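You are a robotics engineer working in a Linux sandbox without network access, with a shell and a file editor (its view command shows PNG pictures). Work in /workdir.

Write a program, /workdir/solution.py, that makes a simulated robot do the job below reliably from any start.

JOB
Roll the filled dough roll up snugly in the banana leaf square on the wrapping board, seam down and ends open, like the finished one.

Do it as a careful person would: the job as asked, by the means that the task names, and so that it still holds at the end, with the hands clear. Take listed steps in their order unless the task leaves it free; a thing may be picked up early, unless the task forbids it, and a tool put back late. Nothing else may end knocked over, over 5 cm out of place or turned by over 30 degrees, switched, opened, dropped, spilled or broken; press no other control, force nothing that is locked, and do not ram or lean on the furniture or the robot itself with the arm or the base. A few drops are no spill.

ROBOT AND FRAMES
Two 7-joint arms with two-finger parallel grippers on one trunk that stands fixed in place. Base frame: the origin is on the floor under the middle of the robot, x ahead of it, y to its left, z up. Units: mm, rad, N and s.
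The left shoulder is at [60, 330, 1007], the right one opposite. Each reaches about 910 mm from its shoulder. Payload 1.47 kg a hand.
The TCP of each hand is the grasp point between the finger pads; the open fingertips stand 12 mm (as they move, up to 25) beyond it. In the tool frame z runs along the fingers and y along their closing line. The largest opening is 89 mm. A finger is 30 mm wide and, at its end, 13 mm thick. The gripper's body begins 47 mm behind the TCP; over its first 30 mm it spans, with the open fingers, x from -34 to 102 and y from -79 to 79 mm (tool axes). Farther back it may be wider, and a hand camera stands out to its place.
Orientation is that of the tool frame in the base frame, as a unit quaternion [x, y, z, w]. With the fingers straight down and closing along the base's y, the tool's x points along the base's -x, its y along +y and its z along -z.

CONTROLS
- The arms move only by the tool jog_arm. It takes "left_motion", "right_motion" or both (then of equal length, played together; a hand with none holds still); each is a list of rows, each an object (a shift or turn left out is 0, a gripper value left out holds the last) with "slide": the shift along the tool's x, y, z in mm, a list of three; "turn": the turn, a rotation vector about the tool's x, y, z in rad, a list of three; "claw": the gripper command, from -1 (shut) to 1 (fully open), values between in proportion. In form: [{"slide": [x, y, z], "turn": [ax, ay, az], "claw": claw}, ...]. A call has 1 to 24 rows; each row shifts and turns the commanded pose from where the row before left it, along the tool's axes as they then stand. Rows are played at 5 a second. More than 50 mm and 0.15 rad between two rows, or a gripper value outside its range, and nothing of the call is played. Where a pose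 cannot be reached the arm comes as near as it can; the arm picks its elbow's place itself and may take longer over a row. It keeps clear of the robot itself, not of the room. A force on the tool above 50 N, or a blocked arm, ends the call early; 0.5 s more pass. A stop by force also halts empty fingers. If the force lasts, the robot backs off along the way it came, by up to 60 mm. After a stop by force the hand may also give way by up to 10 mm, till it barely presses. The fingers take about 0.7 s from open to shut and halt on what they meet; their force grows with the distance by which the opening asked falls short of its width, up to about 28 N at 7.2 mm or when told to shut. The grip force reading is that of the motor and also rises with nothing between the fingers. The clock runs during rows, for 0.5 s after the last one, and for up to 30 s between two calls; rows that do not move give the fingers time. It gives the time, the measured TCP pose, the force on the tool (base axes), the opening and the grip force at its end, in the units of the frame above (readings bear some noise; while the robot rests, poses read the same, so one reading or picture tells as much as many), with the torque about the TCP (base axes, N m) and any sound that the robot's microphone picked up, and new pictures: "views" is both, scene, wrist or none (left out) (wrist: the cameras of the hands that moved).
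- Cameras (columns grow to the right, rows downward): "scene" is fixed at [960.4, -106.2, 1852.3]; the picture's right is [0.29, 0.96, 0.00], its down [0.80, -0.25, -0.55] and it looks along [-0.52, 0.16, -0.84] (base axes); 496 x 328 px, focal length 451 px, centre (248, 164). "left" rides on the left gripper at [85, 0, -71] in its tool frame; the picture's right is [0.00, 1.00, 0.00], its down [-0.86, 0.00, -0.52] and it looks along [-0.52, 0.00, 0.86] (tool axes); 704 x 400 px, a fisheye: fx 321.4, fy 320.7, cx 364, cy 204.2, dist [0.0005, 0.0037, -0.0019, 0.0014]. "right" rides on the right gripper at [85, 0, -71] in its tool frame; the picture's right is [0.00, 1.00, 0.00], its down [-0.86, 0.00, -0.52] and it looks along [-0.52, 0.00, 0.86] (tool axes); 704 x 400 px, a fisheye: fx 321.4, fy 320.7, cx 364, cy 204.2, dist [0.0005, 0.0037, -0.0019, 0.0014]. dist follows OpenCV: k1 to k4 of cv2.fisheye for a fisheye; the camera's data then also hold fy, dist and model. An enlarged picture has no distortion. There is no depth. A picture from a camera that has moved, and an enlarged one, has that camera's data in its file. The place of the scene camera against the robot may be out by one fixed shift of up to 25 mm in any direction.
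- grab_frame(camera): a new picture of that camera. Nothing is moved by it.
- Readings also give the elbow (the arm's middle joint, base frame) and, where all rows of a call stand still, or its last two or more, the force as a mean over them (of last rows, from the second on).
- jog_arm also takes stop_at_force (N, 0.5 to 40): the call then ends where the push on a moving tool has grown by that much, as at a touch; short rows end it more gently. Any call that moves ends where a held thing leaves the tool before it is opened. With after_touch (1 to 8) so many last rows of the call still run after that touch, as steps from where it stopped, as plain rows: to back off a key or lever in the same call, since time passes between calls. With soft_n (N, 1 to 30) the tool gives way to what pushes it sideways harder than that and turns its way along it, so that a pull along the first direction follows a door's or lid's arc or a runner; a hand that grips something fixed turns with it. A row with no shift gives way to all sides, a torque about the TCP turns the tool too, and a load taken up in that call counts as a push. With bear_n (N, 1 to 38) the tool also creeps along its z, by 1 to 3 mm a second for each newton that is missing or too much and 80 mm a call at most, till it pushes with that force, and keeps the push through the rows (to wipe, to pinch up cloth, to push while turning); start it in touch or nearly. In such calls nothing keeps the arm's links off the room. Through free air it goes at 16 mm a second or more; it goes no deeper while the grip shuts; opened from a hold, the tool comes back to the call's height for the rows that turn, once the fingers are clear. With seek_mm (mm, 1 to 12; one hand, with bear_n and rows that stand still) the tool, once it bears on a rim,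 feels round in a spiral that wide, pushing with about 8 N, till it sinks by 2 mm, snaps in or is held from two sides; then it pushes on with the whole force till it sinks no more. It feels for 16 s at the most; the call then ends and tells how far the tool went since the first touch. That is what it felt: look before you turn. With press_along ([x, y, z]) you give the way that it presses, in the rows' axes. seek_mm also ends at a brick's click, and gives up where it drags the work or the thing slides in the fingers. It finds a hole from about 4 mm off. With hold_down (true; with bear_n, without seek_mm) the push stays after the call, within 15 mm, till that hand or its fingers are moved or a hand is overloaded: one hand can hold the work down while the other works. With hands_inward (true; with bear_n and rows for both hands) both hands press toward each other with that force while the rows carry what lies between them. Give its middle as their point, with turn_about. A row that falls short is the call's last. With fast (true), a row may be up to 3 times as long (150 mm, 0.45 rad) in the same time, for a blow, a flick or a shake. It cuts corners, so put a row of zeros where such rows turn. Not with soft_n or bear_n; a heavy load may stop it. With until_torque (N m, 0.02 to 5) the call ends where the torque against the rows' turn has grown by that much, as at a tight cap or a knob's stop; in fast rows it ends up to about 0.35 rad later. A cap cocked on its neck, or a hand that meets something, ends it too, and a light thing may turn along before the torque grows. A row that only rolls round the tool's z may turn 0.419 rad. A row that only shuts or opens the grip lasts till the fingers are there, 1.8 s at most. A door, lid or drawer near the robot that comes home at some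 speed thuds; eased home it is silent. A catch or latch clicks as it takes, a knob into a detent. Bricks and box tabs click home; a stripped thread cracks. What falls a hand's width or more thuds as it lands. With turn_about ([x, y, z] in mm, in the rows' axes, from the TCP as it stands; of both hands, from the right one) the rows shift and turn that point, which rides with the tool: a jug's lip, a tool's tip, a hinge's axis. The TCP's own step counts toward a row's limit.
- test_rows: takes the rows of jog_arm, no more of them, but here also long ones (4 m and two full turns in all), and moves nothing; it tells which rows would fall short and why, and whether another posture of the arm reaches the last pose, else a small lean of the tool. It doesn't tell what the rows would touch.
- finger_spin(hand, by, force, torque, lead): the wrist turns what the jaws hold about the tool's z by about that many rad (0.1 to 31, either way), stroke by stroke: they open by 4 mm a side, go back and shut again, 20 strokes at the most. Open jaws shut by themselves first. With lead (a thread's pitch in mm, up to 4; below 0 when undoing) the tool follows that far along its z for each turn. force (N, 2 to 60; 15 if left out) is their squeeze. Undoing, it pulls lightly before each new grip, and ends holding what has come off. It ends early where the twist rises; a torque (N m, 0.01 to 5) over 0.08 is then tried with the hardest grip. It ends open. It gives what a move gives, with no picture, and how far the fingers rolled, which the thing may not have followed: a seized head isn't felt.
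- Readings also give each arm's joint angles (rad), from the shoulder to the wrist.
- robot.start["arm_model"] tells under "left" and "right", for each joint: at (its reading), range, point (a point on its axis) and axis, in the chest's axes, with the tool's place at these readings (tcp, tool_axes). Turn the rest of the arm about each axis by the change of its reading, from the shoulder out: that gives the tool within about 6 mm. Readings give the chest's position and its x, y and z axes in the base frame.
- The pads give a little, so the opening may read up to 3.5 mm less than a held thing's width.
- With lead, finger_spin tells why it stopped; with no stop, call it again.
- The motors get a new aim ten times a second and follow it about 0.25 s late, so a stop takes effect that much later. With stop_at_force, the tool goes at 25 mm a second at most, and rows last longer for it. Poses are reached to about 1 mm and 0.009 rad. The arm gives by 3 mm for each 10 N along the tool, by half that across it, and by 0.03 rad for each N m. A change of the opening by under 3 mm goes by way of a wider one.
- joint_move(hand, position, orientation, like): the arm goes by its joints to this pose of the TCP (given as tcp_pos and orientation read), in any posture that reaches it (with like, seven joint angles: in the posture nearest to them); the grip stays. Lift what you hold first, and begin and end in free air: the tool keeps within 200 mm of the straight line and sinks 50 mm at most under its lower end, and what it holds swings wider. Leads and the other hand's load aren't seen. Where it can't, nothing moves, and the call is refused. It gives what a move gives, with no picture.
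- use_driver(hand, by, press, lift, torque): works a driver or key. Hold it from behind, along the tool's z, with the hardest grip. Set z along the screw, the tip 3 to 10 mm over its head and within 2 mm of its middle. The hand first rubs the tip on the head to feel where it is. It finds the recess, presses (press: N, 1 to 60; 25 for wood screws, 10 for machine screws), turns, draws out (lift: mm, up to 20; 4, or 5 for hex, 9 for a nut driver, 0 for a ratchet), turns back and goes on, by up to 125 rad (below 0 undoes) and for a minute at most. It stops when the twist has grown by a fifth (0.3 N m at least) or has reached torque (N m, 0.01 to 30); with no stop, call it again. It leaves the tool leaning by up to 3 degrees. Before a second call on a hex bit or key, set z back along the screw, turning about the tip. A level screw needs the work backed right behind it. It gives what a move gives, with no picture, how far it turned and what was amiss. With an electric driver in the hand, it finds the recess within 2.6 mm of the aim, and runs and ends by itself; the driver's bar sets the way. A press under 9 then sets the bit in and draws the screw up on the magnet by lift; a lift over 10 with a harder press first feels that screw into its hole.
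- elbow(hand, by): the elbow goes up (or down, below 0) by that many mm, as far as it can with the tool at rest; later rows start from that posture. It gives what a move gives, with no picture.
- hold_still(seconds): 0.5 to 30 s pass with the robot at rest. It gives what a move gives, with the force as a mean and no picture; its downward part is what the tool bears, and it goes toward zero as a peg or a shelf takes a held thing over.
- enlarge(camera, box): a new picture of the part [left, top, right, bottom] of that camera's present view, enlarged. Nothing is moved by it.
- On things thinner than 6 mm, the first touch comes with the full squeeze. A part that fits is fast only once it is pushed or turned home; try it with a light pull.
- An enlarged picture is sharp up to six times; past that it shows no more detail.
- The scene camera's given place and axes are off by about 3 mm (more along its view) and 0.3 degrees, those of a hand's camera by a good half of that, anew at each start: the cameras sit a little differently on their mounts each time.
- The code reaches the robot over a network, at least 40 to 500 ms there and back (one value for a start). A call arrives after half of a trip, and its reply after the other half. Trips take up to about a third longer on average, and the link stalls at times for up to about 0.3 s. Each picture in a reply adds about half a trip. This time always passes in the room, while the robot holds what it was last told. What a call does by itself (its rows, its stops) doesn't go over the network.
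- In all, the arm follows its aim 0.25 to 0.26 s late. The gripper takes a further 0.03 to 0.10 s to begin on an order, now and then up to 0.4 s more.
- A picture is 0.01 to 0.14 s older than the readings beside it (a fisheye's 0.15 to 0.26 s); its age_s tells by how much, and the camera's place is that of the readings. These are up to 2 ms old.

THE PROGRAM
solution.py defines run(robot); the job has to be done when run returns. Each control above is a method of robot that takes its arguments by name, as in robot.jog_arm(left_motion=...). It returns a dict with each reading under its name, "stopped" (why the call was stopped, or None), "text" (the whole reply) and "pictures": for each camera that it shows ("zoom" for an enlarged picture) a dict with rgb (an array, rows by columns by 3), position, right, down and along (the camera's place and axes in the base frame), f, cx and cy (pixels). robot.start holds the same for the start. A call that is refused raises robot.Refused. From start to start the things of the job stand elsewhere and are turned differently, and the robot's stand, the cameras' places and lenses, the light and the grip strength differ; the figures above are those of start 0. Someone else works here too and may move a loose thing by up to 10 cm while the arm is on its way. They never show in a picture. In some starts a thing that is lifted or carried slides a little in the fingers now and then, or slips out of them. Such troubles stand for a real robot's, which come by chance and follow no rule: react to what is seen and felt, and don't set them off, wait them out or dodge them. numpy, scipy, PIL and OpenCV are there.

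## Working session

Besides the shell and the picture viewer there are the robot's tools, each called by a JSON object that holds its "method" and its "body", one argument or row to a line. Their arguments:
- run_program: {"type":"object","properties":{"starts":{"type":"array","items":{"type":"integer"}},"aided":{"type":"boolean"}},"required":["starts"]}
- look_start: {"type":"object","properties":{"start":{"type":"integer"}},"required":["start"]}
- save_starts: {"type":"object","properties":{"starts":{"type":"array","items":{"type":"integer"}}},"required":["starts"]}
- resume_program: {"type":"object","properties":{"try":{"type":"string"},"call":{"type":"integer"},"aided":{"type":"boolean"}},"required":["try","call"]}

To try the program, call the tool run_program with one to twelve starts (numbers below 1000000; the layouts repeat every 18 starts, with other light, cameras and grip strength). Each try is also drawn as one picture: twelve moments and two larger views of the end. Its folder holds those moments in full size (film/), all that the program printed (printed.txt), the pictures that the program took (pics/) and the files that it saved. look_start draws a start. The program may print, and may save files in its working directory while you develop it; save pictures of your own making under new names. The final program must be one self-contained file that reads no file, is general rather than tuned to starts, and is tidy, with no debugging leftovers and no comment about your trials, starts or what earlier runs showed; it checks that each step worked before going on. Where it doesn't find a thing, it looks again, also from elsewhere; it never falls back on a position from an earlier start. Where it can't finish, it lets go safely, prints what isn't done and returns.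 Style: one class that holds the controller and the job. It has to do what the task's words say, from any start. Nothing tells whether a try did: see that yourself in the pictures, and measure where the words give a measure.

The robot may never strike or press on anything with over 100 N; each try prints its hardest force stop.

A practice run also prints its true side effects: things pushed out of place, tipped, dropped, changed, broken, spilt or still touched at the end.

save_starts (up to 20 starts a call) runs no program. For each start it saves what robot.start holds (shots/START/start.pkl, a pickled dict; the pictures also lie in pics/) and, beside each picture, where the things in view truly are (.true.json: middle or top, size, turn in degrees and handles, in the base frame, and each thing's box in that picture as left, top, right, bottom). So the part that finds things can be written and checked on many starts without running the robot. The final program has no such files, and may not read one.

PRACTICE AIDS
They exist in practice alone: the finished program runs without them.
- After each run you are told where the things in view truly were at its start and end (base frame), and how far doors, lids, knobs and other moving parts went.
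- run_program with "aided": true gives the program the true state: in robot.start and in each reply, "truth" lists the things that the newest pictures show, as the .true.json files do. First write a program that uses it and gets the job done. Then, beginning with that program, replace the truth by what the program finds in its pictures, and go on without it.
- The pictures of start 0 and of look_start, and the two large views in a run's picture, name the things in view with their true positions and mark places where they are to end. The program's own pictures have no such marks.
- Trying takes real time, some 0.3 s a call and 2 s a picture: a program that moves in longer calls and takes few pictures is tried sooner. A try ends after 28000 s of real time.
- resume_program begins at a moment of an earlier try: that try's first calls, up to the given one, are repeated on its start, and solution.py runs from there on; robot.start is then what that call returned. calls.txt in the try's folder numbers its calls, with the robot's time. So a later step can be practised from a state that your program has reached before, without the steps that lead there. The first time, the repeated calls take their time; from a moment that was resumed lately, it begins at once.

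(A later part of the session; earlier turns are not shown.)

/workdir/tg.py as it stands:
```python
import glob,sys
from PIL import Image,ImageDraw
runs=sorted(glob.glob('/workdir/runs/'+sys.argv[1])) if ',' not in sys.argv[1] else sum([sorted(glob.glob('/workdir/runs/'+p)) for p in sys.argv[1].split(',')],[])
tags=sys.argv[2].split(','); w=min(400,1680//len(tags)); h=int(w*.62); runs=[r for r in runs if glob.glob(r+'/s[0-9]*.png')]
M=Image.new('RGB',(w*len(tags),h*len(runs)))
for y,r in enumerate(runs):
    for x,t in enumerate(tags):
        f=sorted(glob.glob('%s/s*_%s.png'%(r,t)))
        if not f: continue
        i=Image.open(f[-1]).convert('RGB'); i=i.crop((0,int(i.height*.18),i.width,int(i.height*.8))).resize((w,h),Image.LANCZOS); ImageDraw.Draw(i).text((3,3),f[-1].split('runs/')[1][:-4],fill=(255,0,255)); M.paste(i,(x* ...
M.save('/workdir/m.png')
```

{"method": "run_program", "body": {
  "starts": [0,1,3,6,7,10,12,17],
  "aided": true
}}

```text
start 0: the program ran to its end; ended at 185 s after 113 calls; force stops 0; side effects: none; picture: runs/046_start0/film.png
truly, at the start (base frame, mm): banana leaf square middle [597.0, 21.0, 818.0]; filled dough roll middle [439.0, 258.0, 813.0], turned -118.0 degrees; blue saucer middle [428.0, 241.0, 808.0], turned 124.0 degrees; starch tub lid middle [658.0, 233.0, 897.0], turned 135.0 degrees; starch tub middle [658.0, 233.0, 850.0], turned 135.0 degrees; steel mixing bowl middle [580.0, 438.0, 845.0], turned 135.0 degrees; wrapping board middle [599.0, 23.0, 809.0], turned -45.0 degrees; bean tub lid middle [753.0, 350.0, 897.0], turned 135.0 degrees
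truly, at the end (base frame, mm): banana leaf square middle [614.0, 39.0, 831.0]; filled dough roll middle [613.0, 32.0, 827.0], turned -43.0 degrees; wrapping board middle [599.0, 23.0, 809.0], turned -45.0 degrees; blue saucer middle [428.0, 241.0, 808.0], turned 124.0 degrees; starch tub lid middle [658.0, 233.0, 897.0], turned 135.0 degrees; starch tub middle [658.0, 233.0, 850.0], turned 135.0 degrees; finished leaf roll middle [746.0, -166.0, 815.0], turned -53.0 degrees; white saucer middle [746.0, -166.0, 808.0], turned 135.0 degrees; steel mixing bowl middle [580.0, 438.0, 845.0], turned 135.0 degrees; bean tub lid middle [753.0, 350.0, 897.0], turned 135.0 degrees; bean tub middle [753.0, 350.0, 850.0], turned 135.0 degrees
survey leaf [17.  -0.4  0. ] 0.4 dough [74.5 -2.1  9. ] 2
survey leaf [-21.7  -0.4   0. ] -0.3 dough [35.6 -2.8  9. ] 1
clamped  t 71 (21 -54 26) (129 -58 0) (19 62 46) (132 57 0) top 51 | D [37.7 -0.7 10. ] y2 t4 | tip [24.   0.7  5.4] w 26.2 Fz -0.1 0.2
turned   t 85 (-23 -57 -2) (91 -62 27) (-19 57 -1) (87 54 13) top 50 | D [72.4  1.4  9. ] y1 t3 | tip [59.9  0.3  4.8] w 25.2 Fz -0.7 0.2
opened   t 88 (-23 -57 -2) (96 -62 44) (-19 57 -1) (95 52 48) top 48 | D [71.   1.4  9. ] y1 t6 | tip [19.9 -0.7  6.5] w 70.5 Fz -0.4 -0.1
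kept     t108 (-23 -57 -2) (86 -62 10) (-19 57 -1) (87 53 11) top 26 | D [71.   1.4  9. ] y1 t6 | tip [-2.9 -8.  59.4] w 70.5 Fz 0.0 -0.7
over     t129 (50 -59 9) (87 -62 8) (50 55 11) (88 54 11) top 70 | D [71.   1.4  9. ] y1 t6 | tip [60.  -0.3 21.7] w 79.4 Fz 0.1 0.2
on       t132 (53 -60 13) (105 -55 57) (51 55 5) (91 53 7) top 69 | D [71.   1.4  9. ] y1 t6 | tip [66.3  0.5 20.4] w 79.4 Fz -0.4 -0.5
let      t142 (53 -60 13) (115 -57 5) (51 55 6) (108 59 4) top 22 | D [71.   1.4  9. ] y1 t6 | tip [66.   0.6 20.4] w 79.4 Fz 0.7 0.4
wiped    t145 (52 -60 13) (113 -56 2) (50 54 6) (107 59 4) top 21 | D [71.   1.4  9. ] y1 t6 | tip [83.2 -1.1 20.6] w 79.4 Fz -0.1 0.3
handed   t154 (36 -59 15) (88 -61 7) (38 55 15) (92 54 6) top 63 | D [71.   1.4  9. ] y1 t6 | tip [39.2  0.1 24.8] w 46.4 Fz -0.1 -0.7
low      t157 (29 -59 4) (87 -62 11) (36 56 5) (96 52 4) top 37 | D [73.1  0.7  9. ] y0 t6 | tip [40.   0.1  5.3] w 46.4 Fz -0.5 1.1
squashed t160 (35 -60 4) (93 -62 10) (38 54 3) (98 52 6) top 32 | D [77.3  0.7  9. ] y2 t6 | tip [54.2 -0.3  7.5] w 32.8 Fz -0.1 -0.3
round    t165 (31 -59 4) (97 -63 6) (38 55 6) (100 52 2) top 33 | D [75.2  0.   9. ] y-1 t0 | tip [57.7 -0.9  7.3] w 31.5 Fz -1.2 -0.1
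gripped  t168 (33 -60 10) (92 -62 7) (35 54 7) (94 53 3) top 32 | D [70.3  0.7  9. ] y0 t4 | tip [57.2 -0.3  7.3] w 26.1 Fz -0.4 0.9
   hold? False 24 23.4 0.2 stopped in row 10 (right hand): the held thing left the tool; the commanded pose is now the measured one t 183.8
SETBACK the roll slipped from the fingers
fail     t183 (89 -54 3) (148 -54 10) (88 61 10) (149 61 11) top 38 | D [111.3  -0.7   9. ] y2 t2 | tip [89.4 -3.5 29.8] w 23.4 Fz -1.0 0.1

start 1: the program ran to its end; ended at 220 s after 128 calls; force stops 0; side effects: leaf square is still touched; picture: runs/046_start1/film.png
truly, at the start (base frame, mm): banana leaf square middle [646.0, 17.0, 818.0]; filled dough roll middle [462.0, 147.0, 813.0], turned 34.0 degrees; blue saucer middle [463.0, 186.0, 808.0], turned 139.0 degrees; wrapping board middle [648.0, 19.0, 809.0], turned -41.0 degrees; starch tub lid middle [728.0, 233.0, 897.0], turned 135.0 degrees; steel mixing bowl middle [651.0, 438.0, 845.0], turned 135.0 degrees; starch tub middle [728.0, 233.0, 850.0], turned 135.0 degrees; finished leaf roll middle [817.0, -166.0, 815.0], turned -53.0 degrees; white saucer middle [817.0, -166.0, 808.0], turned 135.0 degrees
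truly, at the end (base frame, mm): banana leaf square middle [663.0, 36.0, 829.0]; filled dough roll middle [657.0, 26.0, 827.0], turned 142.0 degrees; wrapping board middle [648.0, 19.0, 809.0], turned -41.0 degrees; blue saucer middle [463.0, 185.0, 808.0], turned 138.0 degrees; starch tub middle [728.0, 233.0, 850.0], turned 135.0 degrees; starch tub lid middle [728.0, 233.0, 897.0], turned 135.0 degrees; finished leaf roll middle [817.0, -166.0, 815.0], turned -53.0 degrees; white saucer middle [817.0, -166.0, 808.0], turned 135.0 degrees; steel mixing bowl middle [651.0, 438.0, 845.0], turned 135.0 degrees; bean tub lid middle [824.0, 350.0, 897.0], turned 135.0 degrees; bean tub middle [824.0, 350.0, 850.0], turned 135.0 degrees
   hold? False 22 22.6 0.0 None t 19.9
The dough is not in the hand; looking for it again.
survey leaf [16.8  0.2  0. ] -0.2 dough [74.4 -0.7  9. ] 0
survey leaf [-18.8  -0.9   0. ] 0.5 dough [38.9 -1.   9. ] 0
clamped  t 96 (23 -58 49) (132 -58 0) (24 57 50) (132 57 0) top 50 | D [38.9 -0.   9. ] y0 t7 | tip [26.2  0.3  5.2] w 25.2 Fz 1.9 -0.1
turned   t110 (-23 -47 -1) (87 -59 38) (-10 66 0) (99 52 24) top 51 | D [72.3  1.2  9. ] y0 t8 | tip [60.   0.6  6.1] w 25.2 Fz -0.1 0.3
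opened   t113 (-24 -49 -2) (90 -62 45) (-14 65 0) (91 54 26) top 51 | D [70.9  1.3  9. ] y1 t2 | tip [19.  -0.4  6. ] w 69.7 Fz -0.6 0.0
kept     t134 (-24 -49 -2) (83 -60 10) (-14 65 0) (87 55 8) top 29 | D [70.9  1.3  9. ] y0 t2 | tip [-3.5 -7.7 59.9] w 69.7 Fz -0.5 -0.1
over     t156 (50 -55 11) (84 -60 8) (48 60 8) (89 55 7) top 65 | D [70.9  1.3  9. ] y0 t2 | tip [59.3  0.7 20.9] w 79.9 Fz 0.8 -0.3
on       t159 (52 -56 6) (105 -49 52) (49 60 6) (90 56 7) top 65 | D [70.9  1.3  9. ] y0 t2 | tip [66.4 -0.5 19.9] w 79.9 Fz -0.2 -0.4
let      t169 (51 -55 13) (114 -49 9) (49 60 5) (104 66 10) top 22 | D [70.9  1.3  9. ] y0 t2 | tip [66.2 -0.6 20.1] w 79.9 Fz 0.8 0.2
wiped    t173 (58 -62 20) (115 -46 3) (50 60 11) (102 68 9) top 22 | D [70.9  1.3  9. ] y0 t2 | tip [81.7  0.6 21.6] w 79.9 Fz 0.9 -0.1
handed   t182 (24 -54 11) (85 -59 15) (37 60 15) (92 55 12) top 50 | D [70.9  1.3  9. ] y0 t2 | tip [37.4  0.7 26.2] w 46.1 Fz 0.9 -0.5
low      t185 (20 -53 3) (85 -59 15) (31 61 5) (90 55 12) top 46 | D [70.9  1.3  9. ] y0 t2 | tip [40.3 -0.1  6.7] w 46.1 Fz -1.0 -0.1
squashed t189 (21 -53 6) (84 -60 16) (33 62 4) (95 55 11) top 45 | D [72.3  1.2  9. ] y-1 t2 | tip [55.9  0.1  5.7] w 33.8 Fz 0.2 -0.3
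round    t194 (21 -51 8) (89 -60 9) (34 63 4) (97 54 8) top 36 | D [73.1  1.9  9. ] y-2 t0 | tip [57.7 -0.3  7. ] w 30.7 Fz 1.2 -0.2
gripped  t197 (30 -54 12) (88 -59 10) (32 61 9) (92 55 1) top 38 | D [71.7  2.   9. ] y-1 t1 | tip [58.3  0.2  7. ] w 26.3 Fz 0.3 0.3
hanging  t214 (72 -56 51) (135 -60 42) (77 58 54) (146 54 52) top 60 | D [102.6  -1.6  41. ] y0 t45 | tip [95.3  0.3 31.4] w 25.2 Fz -0.7 0.5
SETBACK the right hand was stopped: stopped in row 4 (right hand): the held thing left the tool; the commanded pose is now the measured one
fail     t218 (95 -56 9) (155 -56 11) (84 59 40) (154 59 12) top 45 | D [106.2  -1.2   9. ] y3 t2 | tip [91.8  0.1 18.9] w 23.2 Fz 1.3 -0.2

start 3: the program ran to its end; ended at 193 s after 126 calls; force stops 0; side effects: none; picture: runs/046_start3/film.png
truly, at the start (base frame, mm): banana leaf square middle [662.0, -61.0, 818.0]; filled dough roll middle [514.0, 119.0, 813.0], turned 112.0 degrees; blue saucer middle [489.0, 130.0, 808.0], turned 115.0 degrees; wrapping board middle [664.0, -59.0, 809.0], turned -44.0 degrees; starch tub lid middle [728.0, 163.0, 897.0], turned 135.0 degrees
truly, at the end (base frame, mm): banana leaf square middle [658.0, -64.0, 828.0]; filled dough roll middle [647.0, -76.0, 827.0], turned 136.0 degrees; blue saucer middle [489.0, 130.0, 808.0], turned 115.0 degrees; wrapping board middle [664.0, -59.0, 809.0], turned -44.0 degrees; starch tub lid middle [728.0, 163.0, 897.0], turned 135.0 degrees; starch tub middle [728.0, 163.0, 850.0], turned 135.0 degrees; finished leaf roll middle [817.0, -237.0, 815.0], turned -53.0 degrees; white saucer middle [817.0, -237.0, 808.0], turned 135.0 degrees; bean tub lid middle [824.0, 279.0, 897.0], turned 135.0 degrees;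 bean tub middle [824.0, 279.0, 850.0], turned 135.0 degrees
survey leaf [17.2 -0.1  0. ] 0.1 dough [76.6  0.3  9. ] 1
survey leaf [-20.1   1.3   0. ] -0.1 dough [39.2  1.7  9. ] 1
clamped  t 67 (24 -58 34) (129 -60 0) (26 57 26) (132 55 0) top 53 | D [40.6 -0.  10. ] y0 t1 | tip [27.5  0.3  5.5] w 25.6 Fz -0.1 0.2
turned   t 81 (-21 -56 -1) (87 -60 25) (-17 58 -1) (89 55 28) top 53 | D [71.7  0.8 10. ] y0 t1 | tip [59.6  0.5  5.3] w 25.3 Fz -0.3 -0.5
opened   t 84 (-21 -56 -1) (91 -60 49) (-18 59 -1) (90 55 51) top 51 | D [71.   0.2  9. ] y0 t0 | tip [17.8 -1.5  6.8] w 70.0 Fz -0.1 -0.1
kept     t103 (-21 -56 -1) (82 -59 10) (-18 59 -1) (88 56 3) top 32 | D [70.3  0.9  9. ] y-1 t2 | tip [-3.9 -9.8 61.3] w 70.0 Fz -0.5 0.8
over     t123 (49 -60 7) (87 -61 53) (46 54 7) (86 56 8) top 66 | D [71.   1.6  9. ] y3 t1 | tip [59.4  1.5 20.1] w 79.8 Fz 0.6 -0.3
on       t126 (49 -60 6) (99 -63 40) (50 55 14) (87 57 9) top 67 | D [71.7  2.3  9. ] y3 t1 | tip [65.4 -1.1 20.7] w 79.8 Fz -0.4 -0.2
let      t136 (49 -60 7) (104 -63 16) (49 55 13) (108 51 8) top 22 | D [71.7  2.3  9. ] y3 t1 | tip [65.2 -1.  20.6] w 79.8 Fz -0.5 -0.7
wiped    t139 (52 -60 13) (109 -56 11) (46 55 8) (101 58 8) top 23 | D [71.7  2.3  9. ] y3 t1 | tip [81.   0.9 22.5] w 79.8 Fz -0.5 0.4
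handed   t147 (35 -61 14) (90 -58 13) (25 55 15) (89 56 7) top 48 | D [71.7  2.3  9. ] y3 t1 | tip [38.7  1.6 27.5] w 46.6 Fz -0.2 0.0
low      t150 (24 -61 6) (90 -58 11) (21 55 5) (88 56 9) top 41 | D [72.4  1.5  9. ] y2 t1 | tip [39.1 -0.2  5.8] w 46.6 Fz 0.1 0.4
squashed t154 (27 -61 12) (90 -59 11) (25 55 14) (89 56 9) top 43 | D [71.7  2.3  9. ] y2 t1 | tip [56.6 -0.4  7.9] w 32.3 Fz 0.4 0.0
round    t158 (27 -59 16) (92 -59 12) (28 56 18) (90 56 7) top 36 | D [71.   1.6  9. ] y1 t1 | tip [56.3  0.   7.4] w 32.4 Fz -0.8 0.5
gripped  t161 (18 -55 19) (87 -60 40) (23 59 19) (86 56 25) top 43 | D [71.7  2.3  9. ] y0 t1 | tip [59.1  0.6  6.9] w 25.6 Fz 2.9 0.2
hanging  t176 (80 -58 62) (161 -60 5) (80 57 60) (165 54 4) top 62 | D [103.5  -1.8  44. ] y0 t57 | tip [96.9 -0.1 32.6] w 25.6 Fz -0.5 -0.4
trailing t180 (69 -58 42) (149 -61 17) (72 57 41) (153 55 18) top 42 | D [93.6 -1.7 22. ] y0 t48 | tip [84.9 -0.3 12.6] w 25.2 Fz -0.4 0.1
down     t187 (57 -58 8) (122 -61 18) (60 56 11) (126 54 19) top 41 | D [71.  -1.3  9. ] y0 t2 | tip [58.1  0.5  8. ] w 25.4 Fz 1.9 -0.1
end      t192 (40 -58 34) (126 -58 18) (37 57 32) (126 57 18) top 34 | D [71.  -1.3  9. ] y0 t1 | tip [48.1  1.4 69.5] w 45.7 Fz 0.4 0.4

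start 6: the program ran to its end; ended at 190 s after 127 calls; force stops 0; side effects: none; picture: runs/046_start6/film.png
truly, at the start (base frame, mm): banana leaf square middle [628.0, -74.0, 818.0]; filled dough roll middle [356.0, 176.0, 808.0], turned -162.0 degrees; blue saucer middle [435.0, 74.0, 808.0], turned 135.0 degrees; wrapping board middle [630.0, -72.0, 809.0], turned -47.0 degrees; starch tub lid middle [693.0, 127.0, 897.0], turned 135.0 degrees; steel mixing bowl middle [615.0, 332.0, 845.0], turned 135.0 degrees; starch tub middle [693.0, 127.0, 850.0], turned 135.0 degrees; finished leaf roll middle [781.0, -272.0, 815.0], turned -53.0 degrees; white saucer middle [781.0, -272.0, 808.0], turned 135.0 degrees
truly, at the end (base frame, mm): banana leaf square middle [617.0, -86.0, 830.0]; filled dough roll middle [612.0, -89.0, 827.0], turned -46.0 degrees; blue saucer middle [435.0, 74.0, 808.0], turned 135.0 degrees; wrapping board middle [630.0, -72.0, 809.0], turned -47.0 degrees; starch tub lid middle [693.0, 127.0, 897.0], turned 135.0 degrees; starch tub middle [693.0, 127.0, 850.0], turned 135.0 degrees; finished leaf roll middle [781.0, -272.0, 815.0], turned -53.0 degrees; white saucer middle [781.0, -272.0, 808.0], turned 135.0 degrees; steel mixing bowl middle [615.0, 332.0, 845.0], turned 135.0 degrees; bean tub lid middle [788.0, 244.0, 897.0], turned 135.0 degrees; bean tub middle [788.0, 244.0, 850.0], turned 135.0 degrees
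survey leaf [16.8 -0.3  0. ] 0.1 dough [75.2 -0.7  9. ] 2
survey leaf [-20.3  -1.9   0. ] 0.1 dough [37.8 -2.7  9. ] 2
clamped  t 69 (21 -57 25) (129 -59 0) (21 58 47) (131 56 0) top 50 | D [37.8  0.   9. ] y2 t4 | tip [24.5 -0.7  5.1] w 26.0 Fz -0.3 0.2
turned   t 82 (-23 -54 -1) (89 -62 48) (-15 60 0) (88 53 19) top 50 | D [71.8 -0.2  9. ] y0 t2 | tip [58.9  0.2  6.1] w 25.7 Fz 0.8 -0.6
opened   t 85 (-23 -54 -1) (94 -62 45) (-15 60 0) (91 53 44) top 50 | D [71.8 -0.2  9. ] y0 t1 | tip [19.7  0.5  4. ] w 69.8 Fz -0.6 0.4
kept     t104 (-23 -54 -1) (85 -61 9) (-15 60 0) (88 55 6) top 30 | D [71.8 -0.2  9. ] y0 t0 | tip [-1.4 -6.5 59.9] w 69.8 Fz 0.2 -0.9
over     t123 (49 -58 9) (87 -61 7) (50 57 7) (88 54 6) top 67 | D [71.8 -1.6  9. ] y0 t0 | tip [62.4  0.4 21.9] w 80.0 Fz 1.1 -0.7
on       t126 (50 -58 9) (103 -54 52) (51 56 8) (88 54 6) top 66 | D [71.8 -1.6  9. ] y0 t0 | tip [66.3  0.2 21.1] w 80.0 Fz 0.4 0.3
let      t135 (50 -58 10) (111 -55 10) (50 57 8) (106 60 8) top 23 | D [71.8 -1.6  9. ] y0 t0 | tip [66.5 -0.  21.2] w 80.0 Fz -0.6 0.0
wiped    t138 (58 -64 17) (116 -52 1) (51 56 10) (108 62 7) top 20 | D [71.8 -1.6  9. ] y0 t0 | tip [83.8 -0.1 20.7] w 80.0 Fz 0.4 1.1
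handed   t145 (26 -57 12) (87 -61 14) (45 56 15) (88 54 12) top 57 | D [71.8 -1.6  9. ] y0 t0 | tip [39.  -1.1 26.3] w 46.1 Fz 0.3 0.1
low      t148 (21 -56 6) (87 -61 14) (35 57 3) (90 54 12) top 45 | D [71.8 -1.6  9. ] y0 t0 | tip [42.3  0.3  8.3] w 45.5 Fz 1.9 -0.2
squashed t151 (29 -58 10) (90 -61 8) (36 57 5) (88 54 7) top 41 | D [74.6 -1.5  9. ] y1 t2 | tip [56.6 -0.1  5.8] w 31.4 Fz 0.4 0.1
round    t156 (27 -57 12) (91 -62 46) (38 57 8) (90 53 12) top 49 | D [74.6 -1.5  9. ] y0 t1 | tip [57.4 -0.2  6.4] w 31.5 Fz 0.4 -0.2
gripped  t159 (35 -57 15) (87 -61 8) (41 57 14) (85 55 7) top 43 | D [71.8 -1.6  9. ] y0 t0 | tip [58.3  0.2  7. ] w 26.5 Fz 1.1 -0.6
hanging  t174 (61 -56 55) (127 -53 60) (66 60 54) (136 61 58) top 72 | D [102.1   1.5  42. ] y3 t39 | tip [95.6  0.1 30.1] w 26.0 Fz -0.4 -0.4
trailing t178 (57 -56 43) (122 -54 37) (60 59 40) (132 61 33) top 49 | D [94.4  0.6 22. ] y2 t31 | tip [85.8 -0.6 12.3] w 26.0 Fz -0.1 0.4
down     t184 (58 -57 12) (98 -54 12) (51 57 10) (113 60 7) top 48 | D [71.   1.9  9. ] y0 t4 | tip [58.3  0.5  7.6] w 26.0 Fz 1.5 -0.9
end      t189 (49 -58 46) (110 -54 10) (40 57 46) (109 60 15) top 46 | D [70.2  2.5  9. ] y1 t2 | tip [47.9  0.5 69.7] w 46.5 Fz -0.3 0.1

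start 7: the program ran to its end; ended at 7 s after 5 calls; force stops 0; side effects: none; picture: runs/046_start7/film.png
truly, at the start (base frame, mm): banana leaf square middle [615.0, -92.0, 818.0]; filled dough roll middle [498.0, 108.0, 813.0], turned 114.0 degrees; blue saucer middle [455.0, 86.0, 808.0], turned 137.0 degrees; starch tub lid middle [693.0, 127.0, 897.0], turned 135.0 degrees; steel mixing bowl middle [615.0, 332.0, 845.0], turned 135.0 degrees; wrapping board middle [617.0, -90.0, 809.0], turned -42.0 degrees; starch tub middle [693.0, 127.0, 850.0], turned 135.0 degrees; bean tub lid middle [788.0, 244.0, 897.0], turned 135.0 degrees; bean tub middle [788.0, 244.0, 850.0], turned 135.0 degrees
truly, at the end (base frame, mm): banana leaf square middle [615.0, -92.0, 818.0]; filled dough roll middle [498.0, 108.0, 813.0], turned 114.0 degrees; blue saucer middle [455.0, 86.0, 808.0], turned 137.0 degrees; starch tub lid middle [693.0, 127.0, 897.0], turned 135.0 degrees; starch tub middle [693.0, 127.0, 850.0], turned 135.0 degrees; wrapping board middle [617.0, -90.0, 809.0], turned -42.0 degrees; steel mixing bowl middle [615.0, 332.0, 845.0], turned 135.0 degrees; bean tub lid middle [788.0, 244.0, 897.0], turned 135.0 degrees; bean tub middle [788.0, 244.0, 850.0], turned 135.0 degrees
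SETBACK the right hand was stopped: out of reach
fail     t  7 (18 -58 0) (168 -57 0) (17 58 0) (167 58 0) top 0 | D [162.5 220.9  -5. ] y-24 t3 | tip [119.  199.3  73.9] w 69.7 Fz -0.5 0.5

start 10: the program crashed; ended at 104 s after 72 calls; force stops 0; side effects: leaf square is still touched; picture: runs/046_start10/film.png
truly, at the start (base frame, mm): banana leaf square middle [435.0, -150.0, 818.0]; filled dough roll middle [384.0, 150.0, 813.0], turned 57.0 degrees; wrapping board middle [438.0, -150.0, 809.0], turned -106.0 degrees; blue saucer middle [406.0, 137.0, 808.0], turned 89.0 degrees; finished leaf roll middle [410.0, -395.0, 815.0], turned -98.0 degrees; starch tub lid middle [630.0, -50.0, 897.0], turned 90.0 degrees; white saucer middle [410.0, -395.0, 808.0], turned 90.0 degrees; starch tub middle [630.0, -50.0, 850.0], turned 90.0 degrees
truly, at the end (base frame, mm): banana leaf square middle [391.0, -125.0, 825.0]; filled dough roll middle [416.0, -132.0, 827.0], turned -106.0 degrees; wrapping board middle [438.0, -150.0, 809.0], turned -106.0 degrees; starch tub middle [630.0, -50.0, 850.0], turned 90.0 degrees; starch tub lid middle [630.0, -50.0, 897.0], turned 90.0 degrees; finished leaf roll middle [410.0, -395.0, 815.0], turned -98.0 degrees; white saucer middle [410.0, -395.0, 808.0], turned 90.0 degrees; blue saucer middle [406.0, 137.0, 808.0], turned 89.0 degrees; bean tub middle [780.0, -35.0, 850.0], turned 90.0 degrees; bean tub lid middle [780.0, -35.0, 897.0], turned 90.0 degrees; steel mixing bowl middle [720.0, 150.0, 845.0], turned 90.0 degrees
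survey leaf [45.9  9.4  0. ] -18.1 dough [75.1  0.5  9. ] 0
survey leaf [46.5  9.5  0. ] -18.5 dough [101.9  -9.5   9. ] -18
survey leaf [-19.6   9.3   0. ] 0.1 dough [39.1 10.   9. ] -1
clamped  t 82 (23 -58 48) (133 -54 0) (23 57 50) (131 61 0) top 50 | D [38.8  1.   9. ] y0 t5 | tip [26.5  1.2  5.3] w 25.1 Fz 2.2 0.2
turned   t 94 (-22 -51 -1) (84 -58 20) (-14 64 0) (98 53 24) top 51 | D [71.1  0.9  9. ] y0 t6 | tip [58.4  0.9  5.8] w 25.1 Fz 1.9 1.2
opened   t 96 (-22 -51 -1) (94 -60 46) (-15 64 0) (98 53 50) top 50 | D [72.1  1.1  9. ] y1 t1 | tip [20.3 -0.5  4.5] w 70.1 Fz -0.1 0.8
Traceback (most recent call last):
  File "solution.py", line 477, in run
    try: d.work()
         ~~~~~~^^
  File "solution.py", line 407, in work
    c = self.fold_short_flap(c)
  File "solution.py", line 327, in fold_short_flap
    self.bring_left(c + 10)
    ~~~~~~~~~~~~~~~^^^^^^^^
  File "solution.py", line 391, in bring_left
    self.swing("left", self.left_finger(u, 130, 100), LEFT_POSTURE)
    ~~~~~~~~~~^^^^^^^^^^^^^^^^^^^^^^^^^^^^^^^^^^^^^^^^^^^^^^^^^^^^^
  File "solution.py", line 122, in swing
    self.last = self.robot.joint_move(
                ~~~~~~~~~~~~~~~~~~~~~^
Refused: it found no way there; nothing moved

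start 12: the program ran to its end; ended at 163 s after 105 calls; force stops 0; side effects: leaf square is still touched; picture: runs/046_start12/film.png
truly, at the start (base frame, mm): banana leaf square middle [590.0, -64.0, 818.0]; filled dough roll middle [419.0, 151.0, 813.0], turned -136.0 degrees; steel mixing bowl middle [580.0, 368.0, 845.0], turned 135.0 degrees; starch tub lid middle [658.0, 163.0, 897.0], turned 135.0 degrees; starch tub middle [658.0, 163.0, 850.0], turned 135.0 degrees; blue saucer middle [388.0, 143.0, 808.0], turned 127.0 degrees; bean tub lid middle [753.0, 279.0, 897.0], turned 135.0 degrees; bean tub middle [753.0, 279.0, 850.0], turned 135.0 degrees; soup spoon middle [725.0, 456.0, 809.0], turned 139.0 degrees; wrapping board middle [592.0, -61.0, 809.0], turned -43.0 degrees
truly, at the end (base frame, mm): banana leaf square middle [577.0, -82.0, 828.0]; filled dough roll middle [582.0, -76.0, 827.0], turned 138.0 degrees; wrapping board middle [592.0, -61.0, 809.0], turned -43.0 degrees; blue saucer middle [388.0, 143.0, 808.0], turned 127.0 degrees; starch tub lid middle [658.0, 163.0, 897.0], turned 135.0 degrees; starch tub middle [658.0, 163.0, 850.0], turned 135.0 degrees; white saucer middle [746.0, -237.0, 808.0], turned 135.0 degrees; steel mixing bowl middle [580.0, 368.0, 845.0], turned 135.0 degrees; bean tub lid middle [753.0, 279.0, 897.0], turned 135.0 degrees; bean tub middle [753.0, 279.0, 850.0], turned 135.0 degrees
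survey leaf [17.  -0.5  0. ] -0.2 dough [75.2  0.7  9. ] 1
survey leaf [-19.5  -0.2   0. ] -0.2 dough [38.4  0.6  9. ] 1
clamped  t 69 (22 -57 26) (130 -60 0) (21 58 46) (132 55 0) top 51 | D [38.4 -0.   9. ] y2 t4 | tip [25.3  0.2  5. ] w 26.1 Fz -0.1 -0.5
turned   t 82 (-23 -56 -2) (88 -60 47) (-20 59 -1) (87 55 26) top 51 | D [71.   0.3 10. ] y2 t4 | tip [58.7  0.   5.4] w 25.6 Fz -0.6 -0.4
opened   t 85 (-23 -56 -2) (90 -60 46) (-20 59 -1) (91 55 36) top 48 | D [70.2 -0.4  9. ] y2 t6 | tip [18.6 -0.1  5.9] w 70.2 Fz 0.2 1.1
kept     t105 (-23 -56 -2) (85 -59 10) (-20 59 -1) (85 56 5) top 33 | D [70.2 -0.4  9. ] y2 t6 | tip [-4.  -7.5 59.6] w 70.2 Fz 0.6 0.3
over     t125 (50 -58 9) (88 -59 12) (49 58 9) (86 56 8) top 68 | D [70.2 -0.4  9. ] y2 t6 | tip [59.8  0.  21.2] w 80.4 Fz 0.4 0.6
on       t128 (53 -58 12) (100 -53 60) (50 57 5) (88 56 7) top 69 | D [70.2 -0.4  9. ] y2 t6 | tip [64.5  0.  21.6] w 80.4 Fz 0.0 -0.3
let      t138 (53 -58 12) (114 -55 13) (50 57 6) (108 60 8) top 25 | D [70.2 -0.4  9. ] y2 t6 | tip [64.6  0.1 21.3] w 80.4 Fz 0.1 0.4
wiped    t141 (55 -58 9) (119 -51 3) (50 57 6) (108 63 2) top 22 | D [71.   0.3  9. ] y2 t6 | tip [81.2 -0.4 21.3] w 80.4 Fz 0.1 -0.4
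handed   t149 (34 -59 20) (89 -58 13) (39 57 23) (88 56 8) top 66 | D [70.2 -0.4  9. ] y2 t6 | tip [37.3 -0.1 25.7] w 46.4 Fz -0.2 -0.1
low      t152 (29 -57 4) (87 -60 9) (34 57 6) (91 55 7) top 39 | D [71.7 -0.5  9. ] y1 t6 | tip [39.4  0.9  6.7] w 46.4 Fz -0.6 -0.2
squashed t155 (41 -60 3) (98 -61 10) (42 56 2) (98 55 9) top 28 | D [83.6 -1.6  9. ] y2 t6 | tip [56.6 -1.1  6.9] w 31.1 Fz 1.1 0.6
round    t160 (40 -60 15) (97 -63 16) (47 55 12) (105 51 6) top 32 | D [82.9 -3.7  9. ] y0 t15 | tip [58.5 -0.9 12.2] w 32.8 Fz 9.1 0.3
   hold? False 24 24.0 2.6 None t 162.8
SETBACK the fingers missed the roll
fail     t162 (36 -59 15) (92 -62 11) (40 55 11) (99 52 6) top 32 | D [77.2 -3.5  9. ] y1 t13 | tip [61.1  0.1 13.2] w 24.0 Fz 14.9 0.4

start 17: the program ran to its end; ended at 153 s after 110 calls; force stops 0; side effects: none; picture: runs/046_start17/film.png
truly, at the start (base frame, mm): banana leaf square middle [532.0, -34.0, 818.0]; filled dough roll middle [369.0, 200.0, 813.0], turned -43.0 degrees; wrapping board middle [534.0, -32.0, 809.0], turned -45.0 degrees; blue saucer middle [369.0, 200.0, 808.0], turned 137.0 degrees; finished leaf roll middle [710.0, -202.0, 815.0], turned -53.0 degrees; white saucer middle [711.0, -202.0, 808.0], turned 135.0 degrees; starch tub lid middle [622.0, 198.0, 897.0], turned 135.0 degrees; starch tub middle [622.0, 198.0, 850.0], turned 135.0 degrees; steel mixing bowl middle [544.0, 403.0, 845.0], turned 135.0 degrees
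truly, at the end (base frame, mm): banana leaf square middle [528.0, -42.0, 832.0]; filled dough roll middle [532.0, -50.0, 827.0], turned -153.0 degrees; wrapping board middle [534.0, -32.0, 809.0], turned -45.0 degrees; blue saucer middle [369.0, 200.0, 808.0], turned 137.0 degrees; starch tub lid middle [622.0, 198.0, 897.0], turned 135.0 degrees; starch tub middle [622.0, 198.0, 850.0], turned 135.0 degrees; finished leaf roll middle [710.0, -202.0, 815.0], turned -53.0 degrees; white saucer middle [711.0, -202.0, 808.0], turned 135.0 degrees; steel mixing bowl middle [544.0, 403.0, 845.0], turned 135.0 degrees; bean tub lid middle [718.0, 315.0, 897.0], turned 135.0 degrees; bean tub middle [718.0, 315.0, 850.0], turned 135.0 degrees
survey leaf [16.8  0.4  0. ] 0.0 dough [74.5  0.7  9. ] 1
survey leaf [-20.1   0.4   0. ] -0.1 dough [37.7  0.7  9. ] 0
clamped  t 59 (21 -57 31) (130 -59 0) (21 58 48) (131 57 0) top 50 | D [37.7  0.  10. ] y2 t5 | tip [24.4 -0.   5.6] w 25.3 Fz -0.3 0.7
turned   t 71 (-22 -57 -2) (89 -59 46) (-21 57 -2) (87 55 30) top 49 | D [71.   0.7  9. ] y1 t4 | tip [59.1  0.6  4.8] w 25.3 Fz 0.0 0.2
opened   t 74 (-24 -57 -2) (92 -60 45) (-22 58 -2) (91 55 47) top 47 | D [70.3  0.   9. ] y1 t9 | tip [18.5 -0.3  6.3] w 70.3 Fz -1.1 0.5
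kept     t 92 (-24 -57 -2) (85 -59 10) (-22 58 -2) (84 56 11) top 28 | D [70.3  1.4  9. ] y1 t9 | tip [-4.5 -7.3 61.1] w 70.3 Fz 0.4 0.1
over     t111 (51 -59 10) (88 -59 7) (47 56 3) (84 56 11) top 69 | D [71.   0.7  9. ] y2 t7 | tip [58.9 -0.  19.9] w 80.2 Fz -0.2 0.2
on       t113 (55 -59 7) (106 -52 59) (48 57 7) (89 57 5) top 69 | D [73.8  0.7  9. ] y3 t7 | tip [64.8  0.1 21.4] w 80.2 Fz 0.1 -0.3
let      t123 (55 -59 8) (118 -53 20) (48 57 6) (108 62 9) top 29 | D [73.8  0.7  9. ] y2 t7 | tip [64.8  0.6 21.1] w 80.2 Fz -0.4 -1.0
wiped    t125 (62 -59 8) (129 -53 5) (56 57 16) (119 62 0) top 24 | D [73.8  0.7  9. ] y2 t8 | tip [81.3 -1.2 22.5] w 80.2 Fz 0.1 -1.0
handed   t133 (58 -59 11) (119 -53 5) (50 56 11) (108 62 1) top 27 | D [73.8  0.7  9. ] y2 t7 | tip [37.9 -0.2 26.2] w 46.5 Fz -0.1 0.9
low      t135 (58 -59 11) (119 -53 5) (50 56 11) (108 62 1) top 27 | D [73.8  0.7  9. ] y2 t7 | tip [39.4  0.2  7. ] w 46.5 Fz 0.2 0.2
squashed t139 (58 -59 11) (117 -52 3) (50 56 11) (106 62 1) top 26 | D [73.8  0.7  9. ] y2 t7 | tip [55.   0.3  6.3] w 32.9 Fz 0.0 -0.2
round    t143 (57 -57 13) (118 -54 0) (56 58 15) (113 61 0) top 24 | D [73.1  1.4  9. ] y0 t8 | tip [56.   0.1  7.8] w 32.8 Fz 0.3 -0.1
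gripped  t145 (55 -57 7) (111 -54 0) (56 58 15) (108 61 0) top 26 | D [70.3  1.4  8. ] y0 t5 | tip [57.1  0.3  7.4] w 26.8 Fz 1.6 -0.3
   hold? False 24 27.7 0.1 stopped in row 5 (right hand): the held thing left the tool; the commanded pose is now the measured one t 152.5
SETBACK the roll slipped from the fingers
fail     t152 (19 -18 14) (132 -46 10) (41 47 25) (152 15 22) top 30 | D [ 80.9 -12.    9. ] y72 t5 | tip [86.  13.8 41.7] w 27.7 Fz -1.3 -0.5
```

```bash
cd /workdir; python3 tg.py '046*' let,wiped,handed,squashed,gripped,hanging,end
```

```text
(no output)
```

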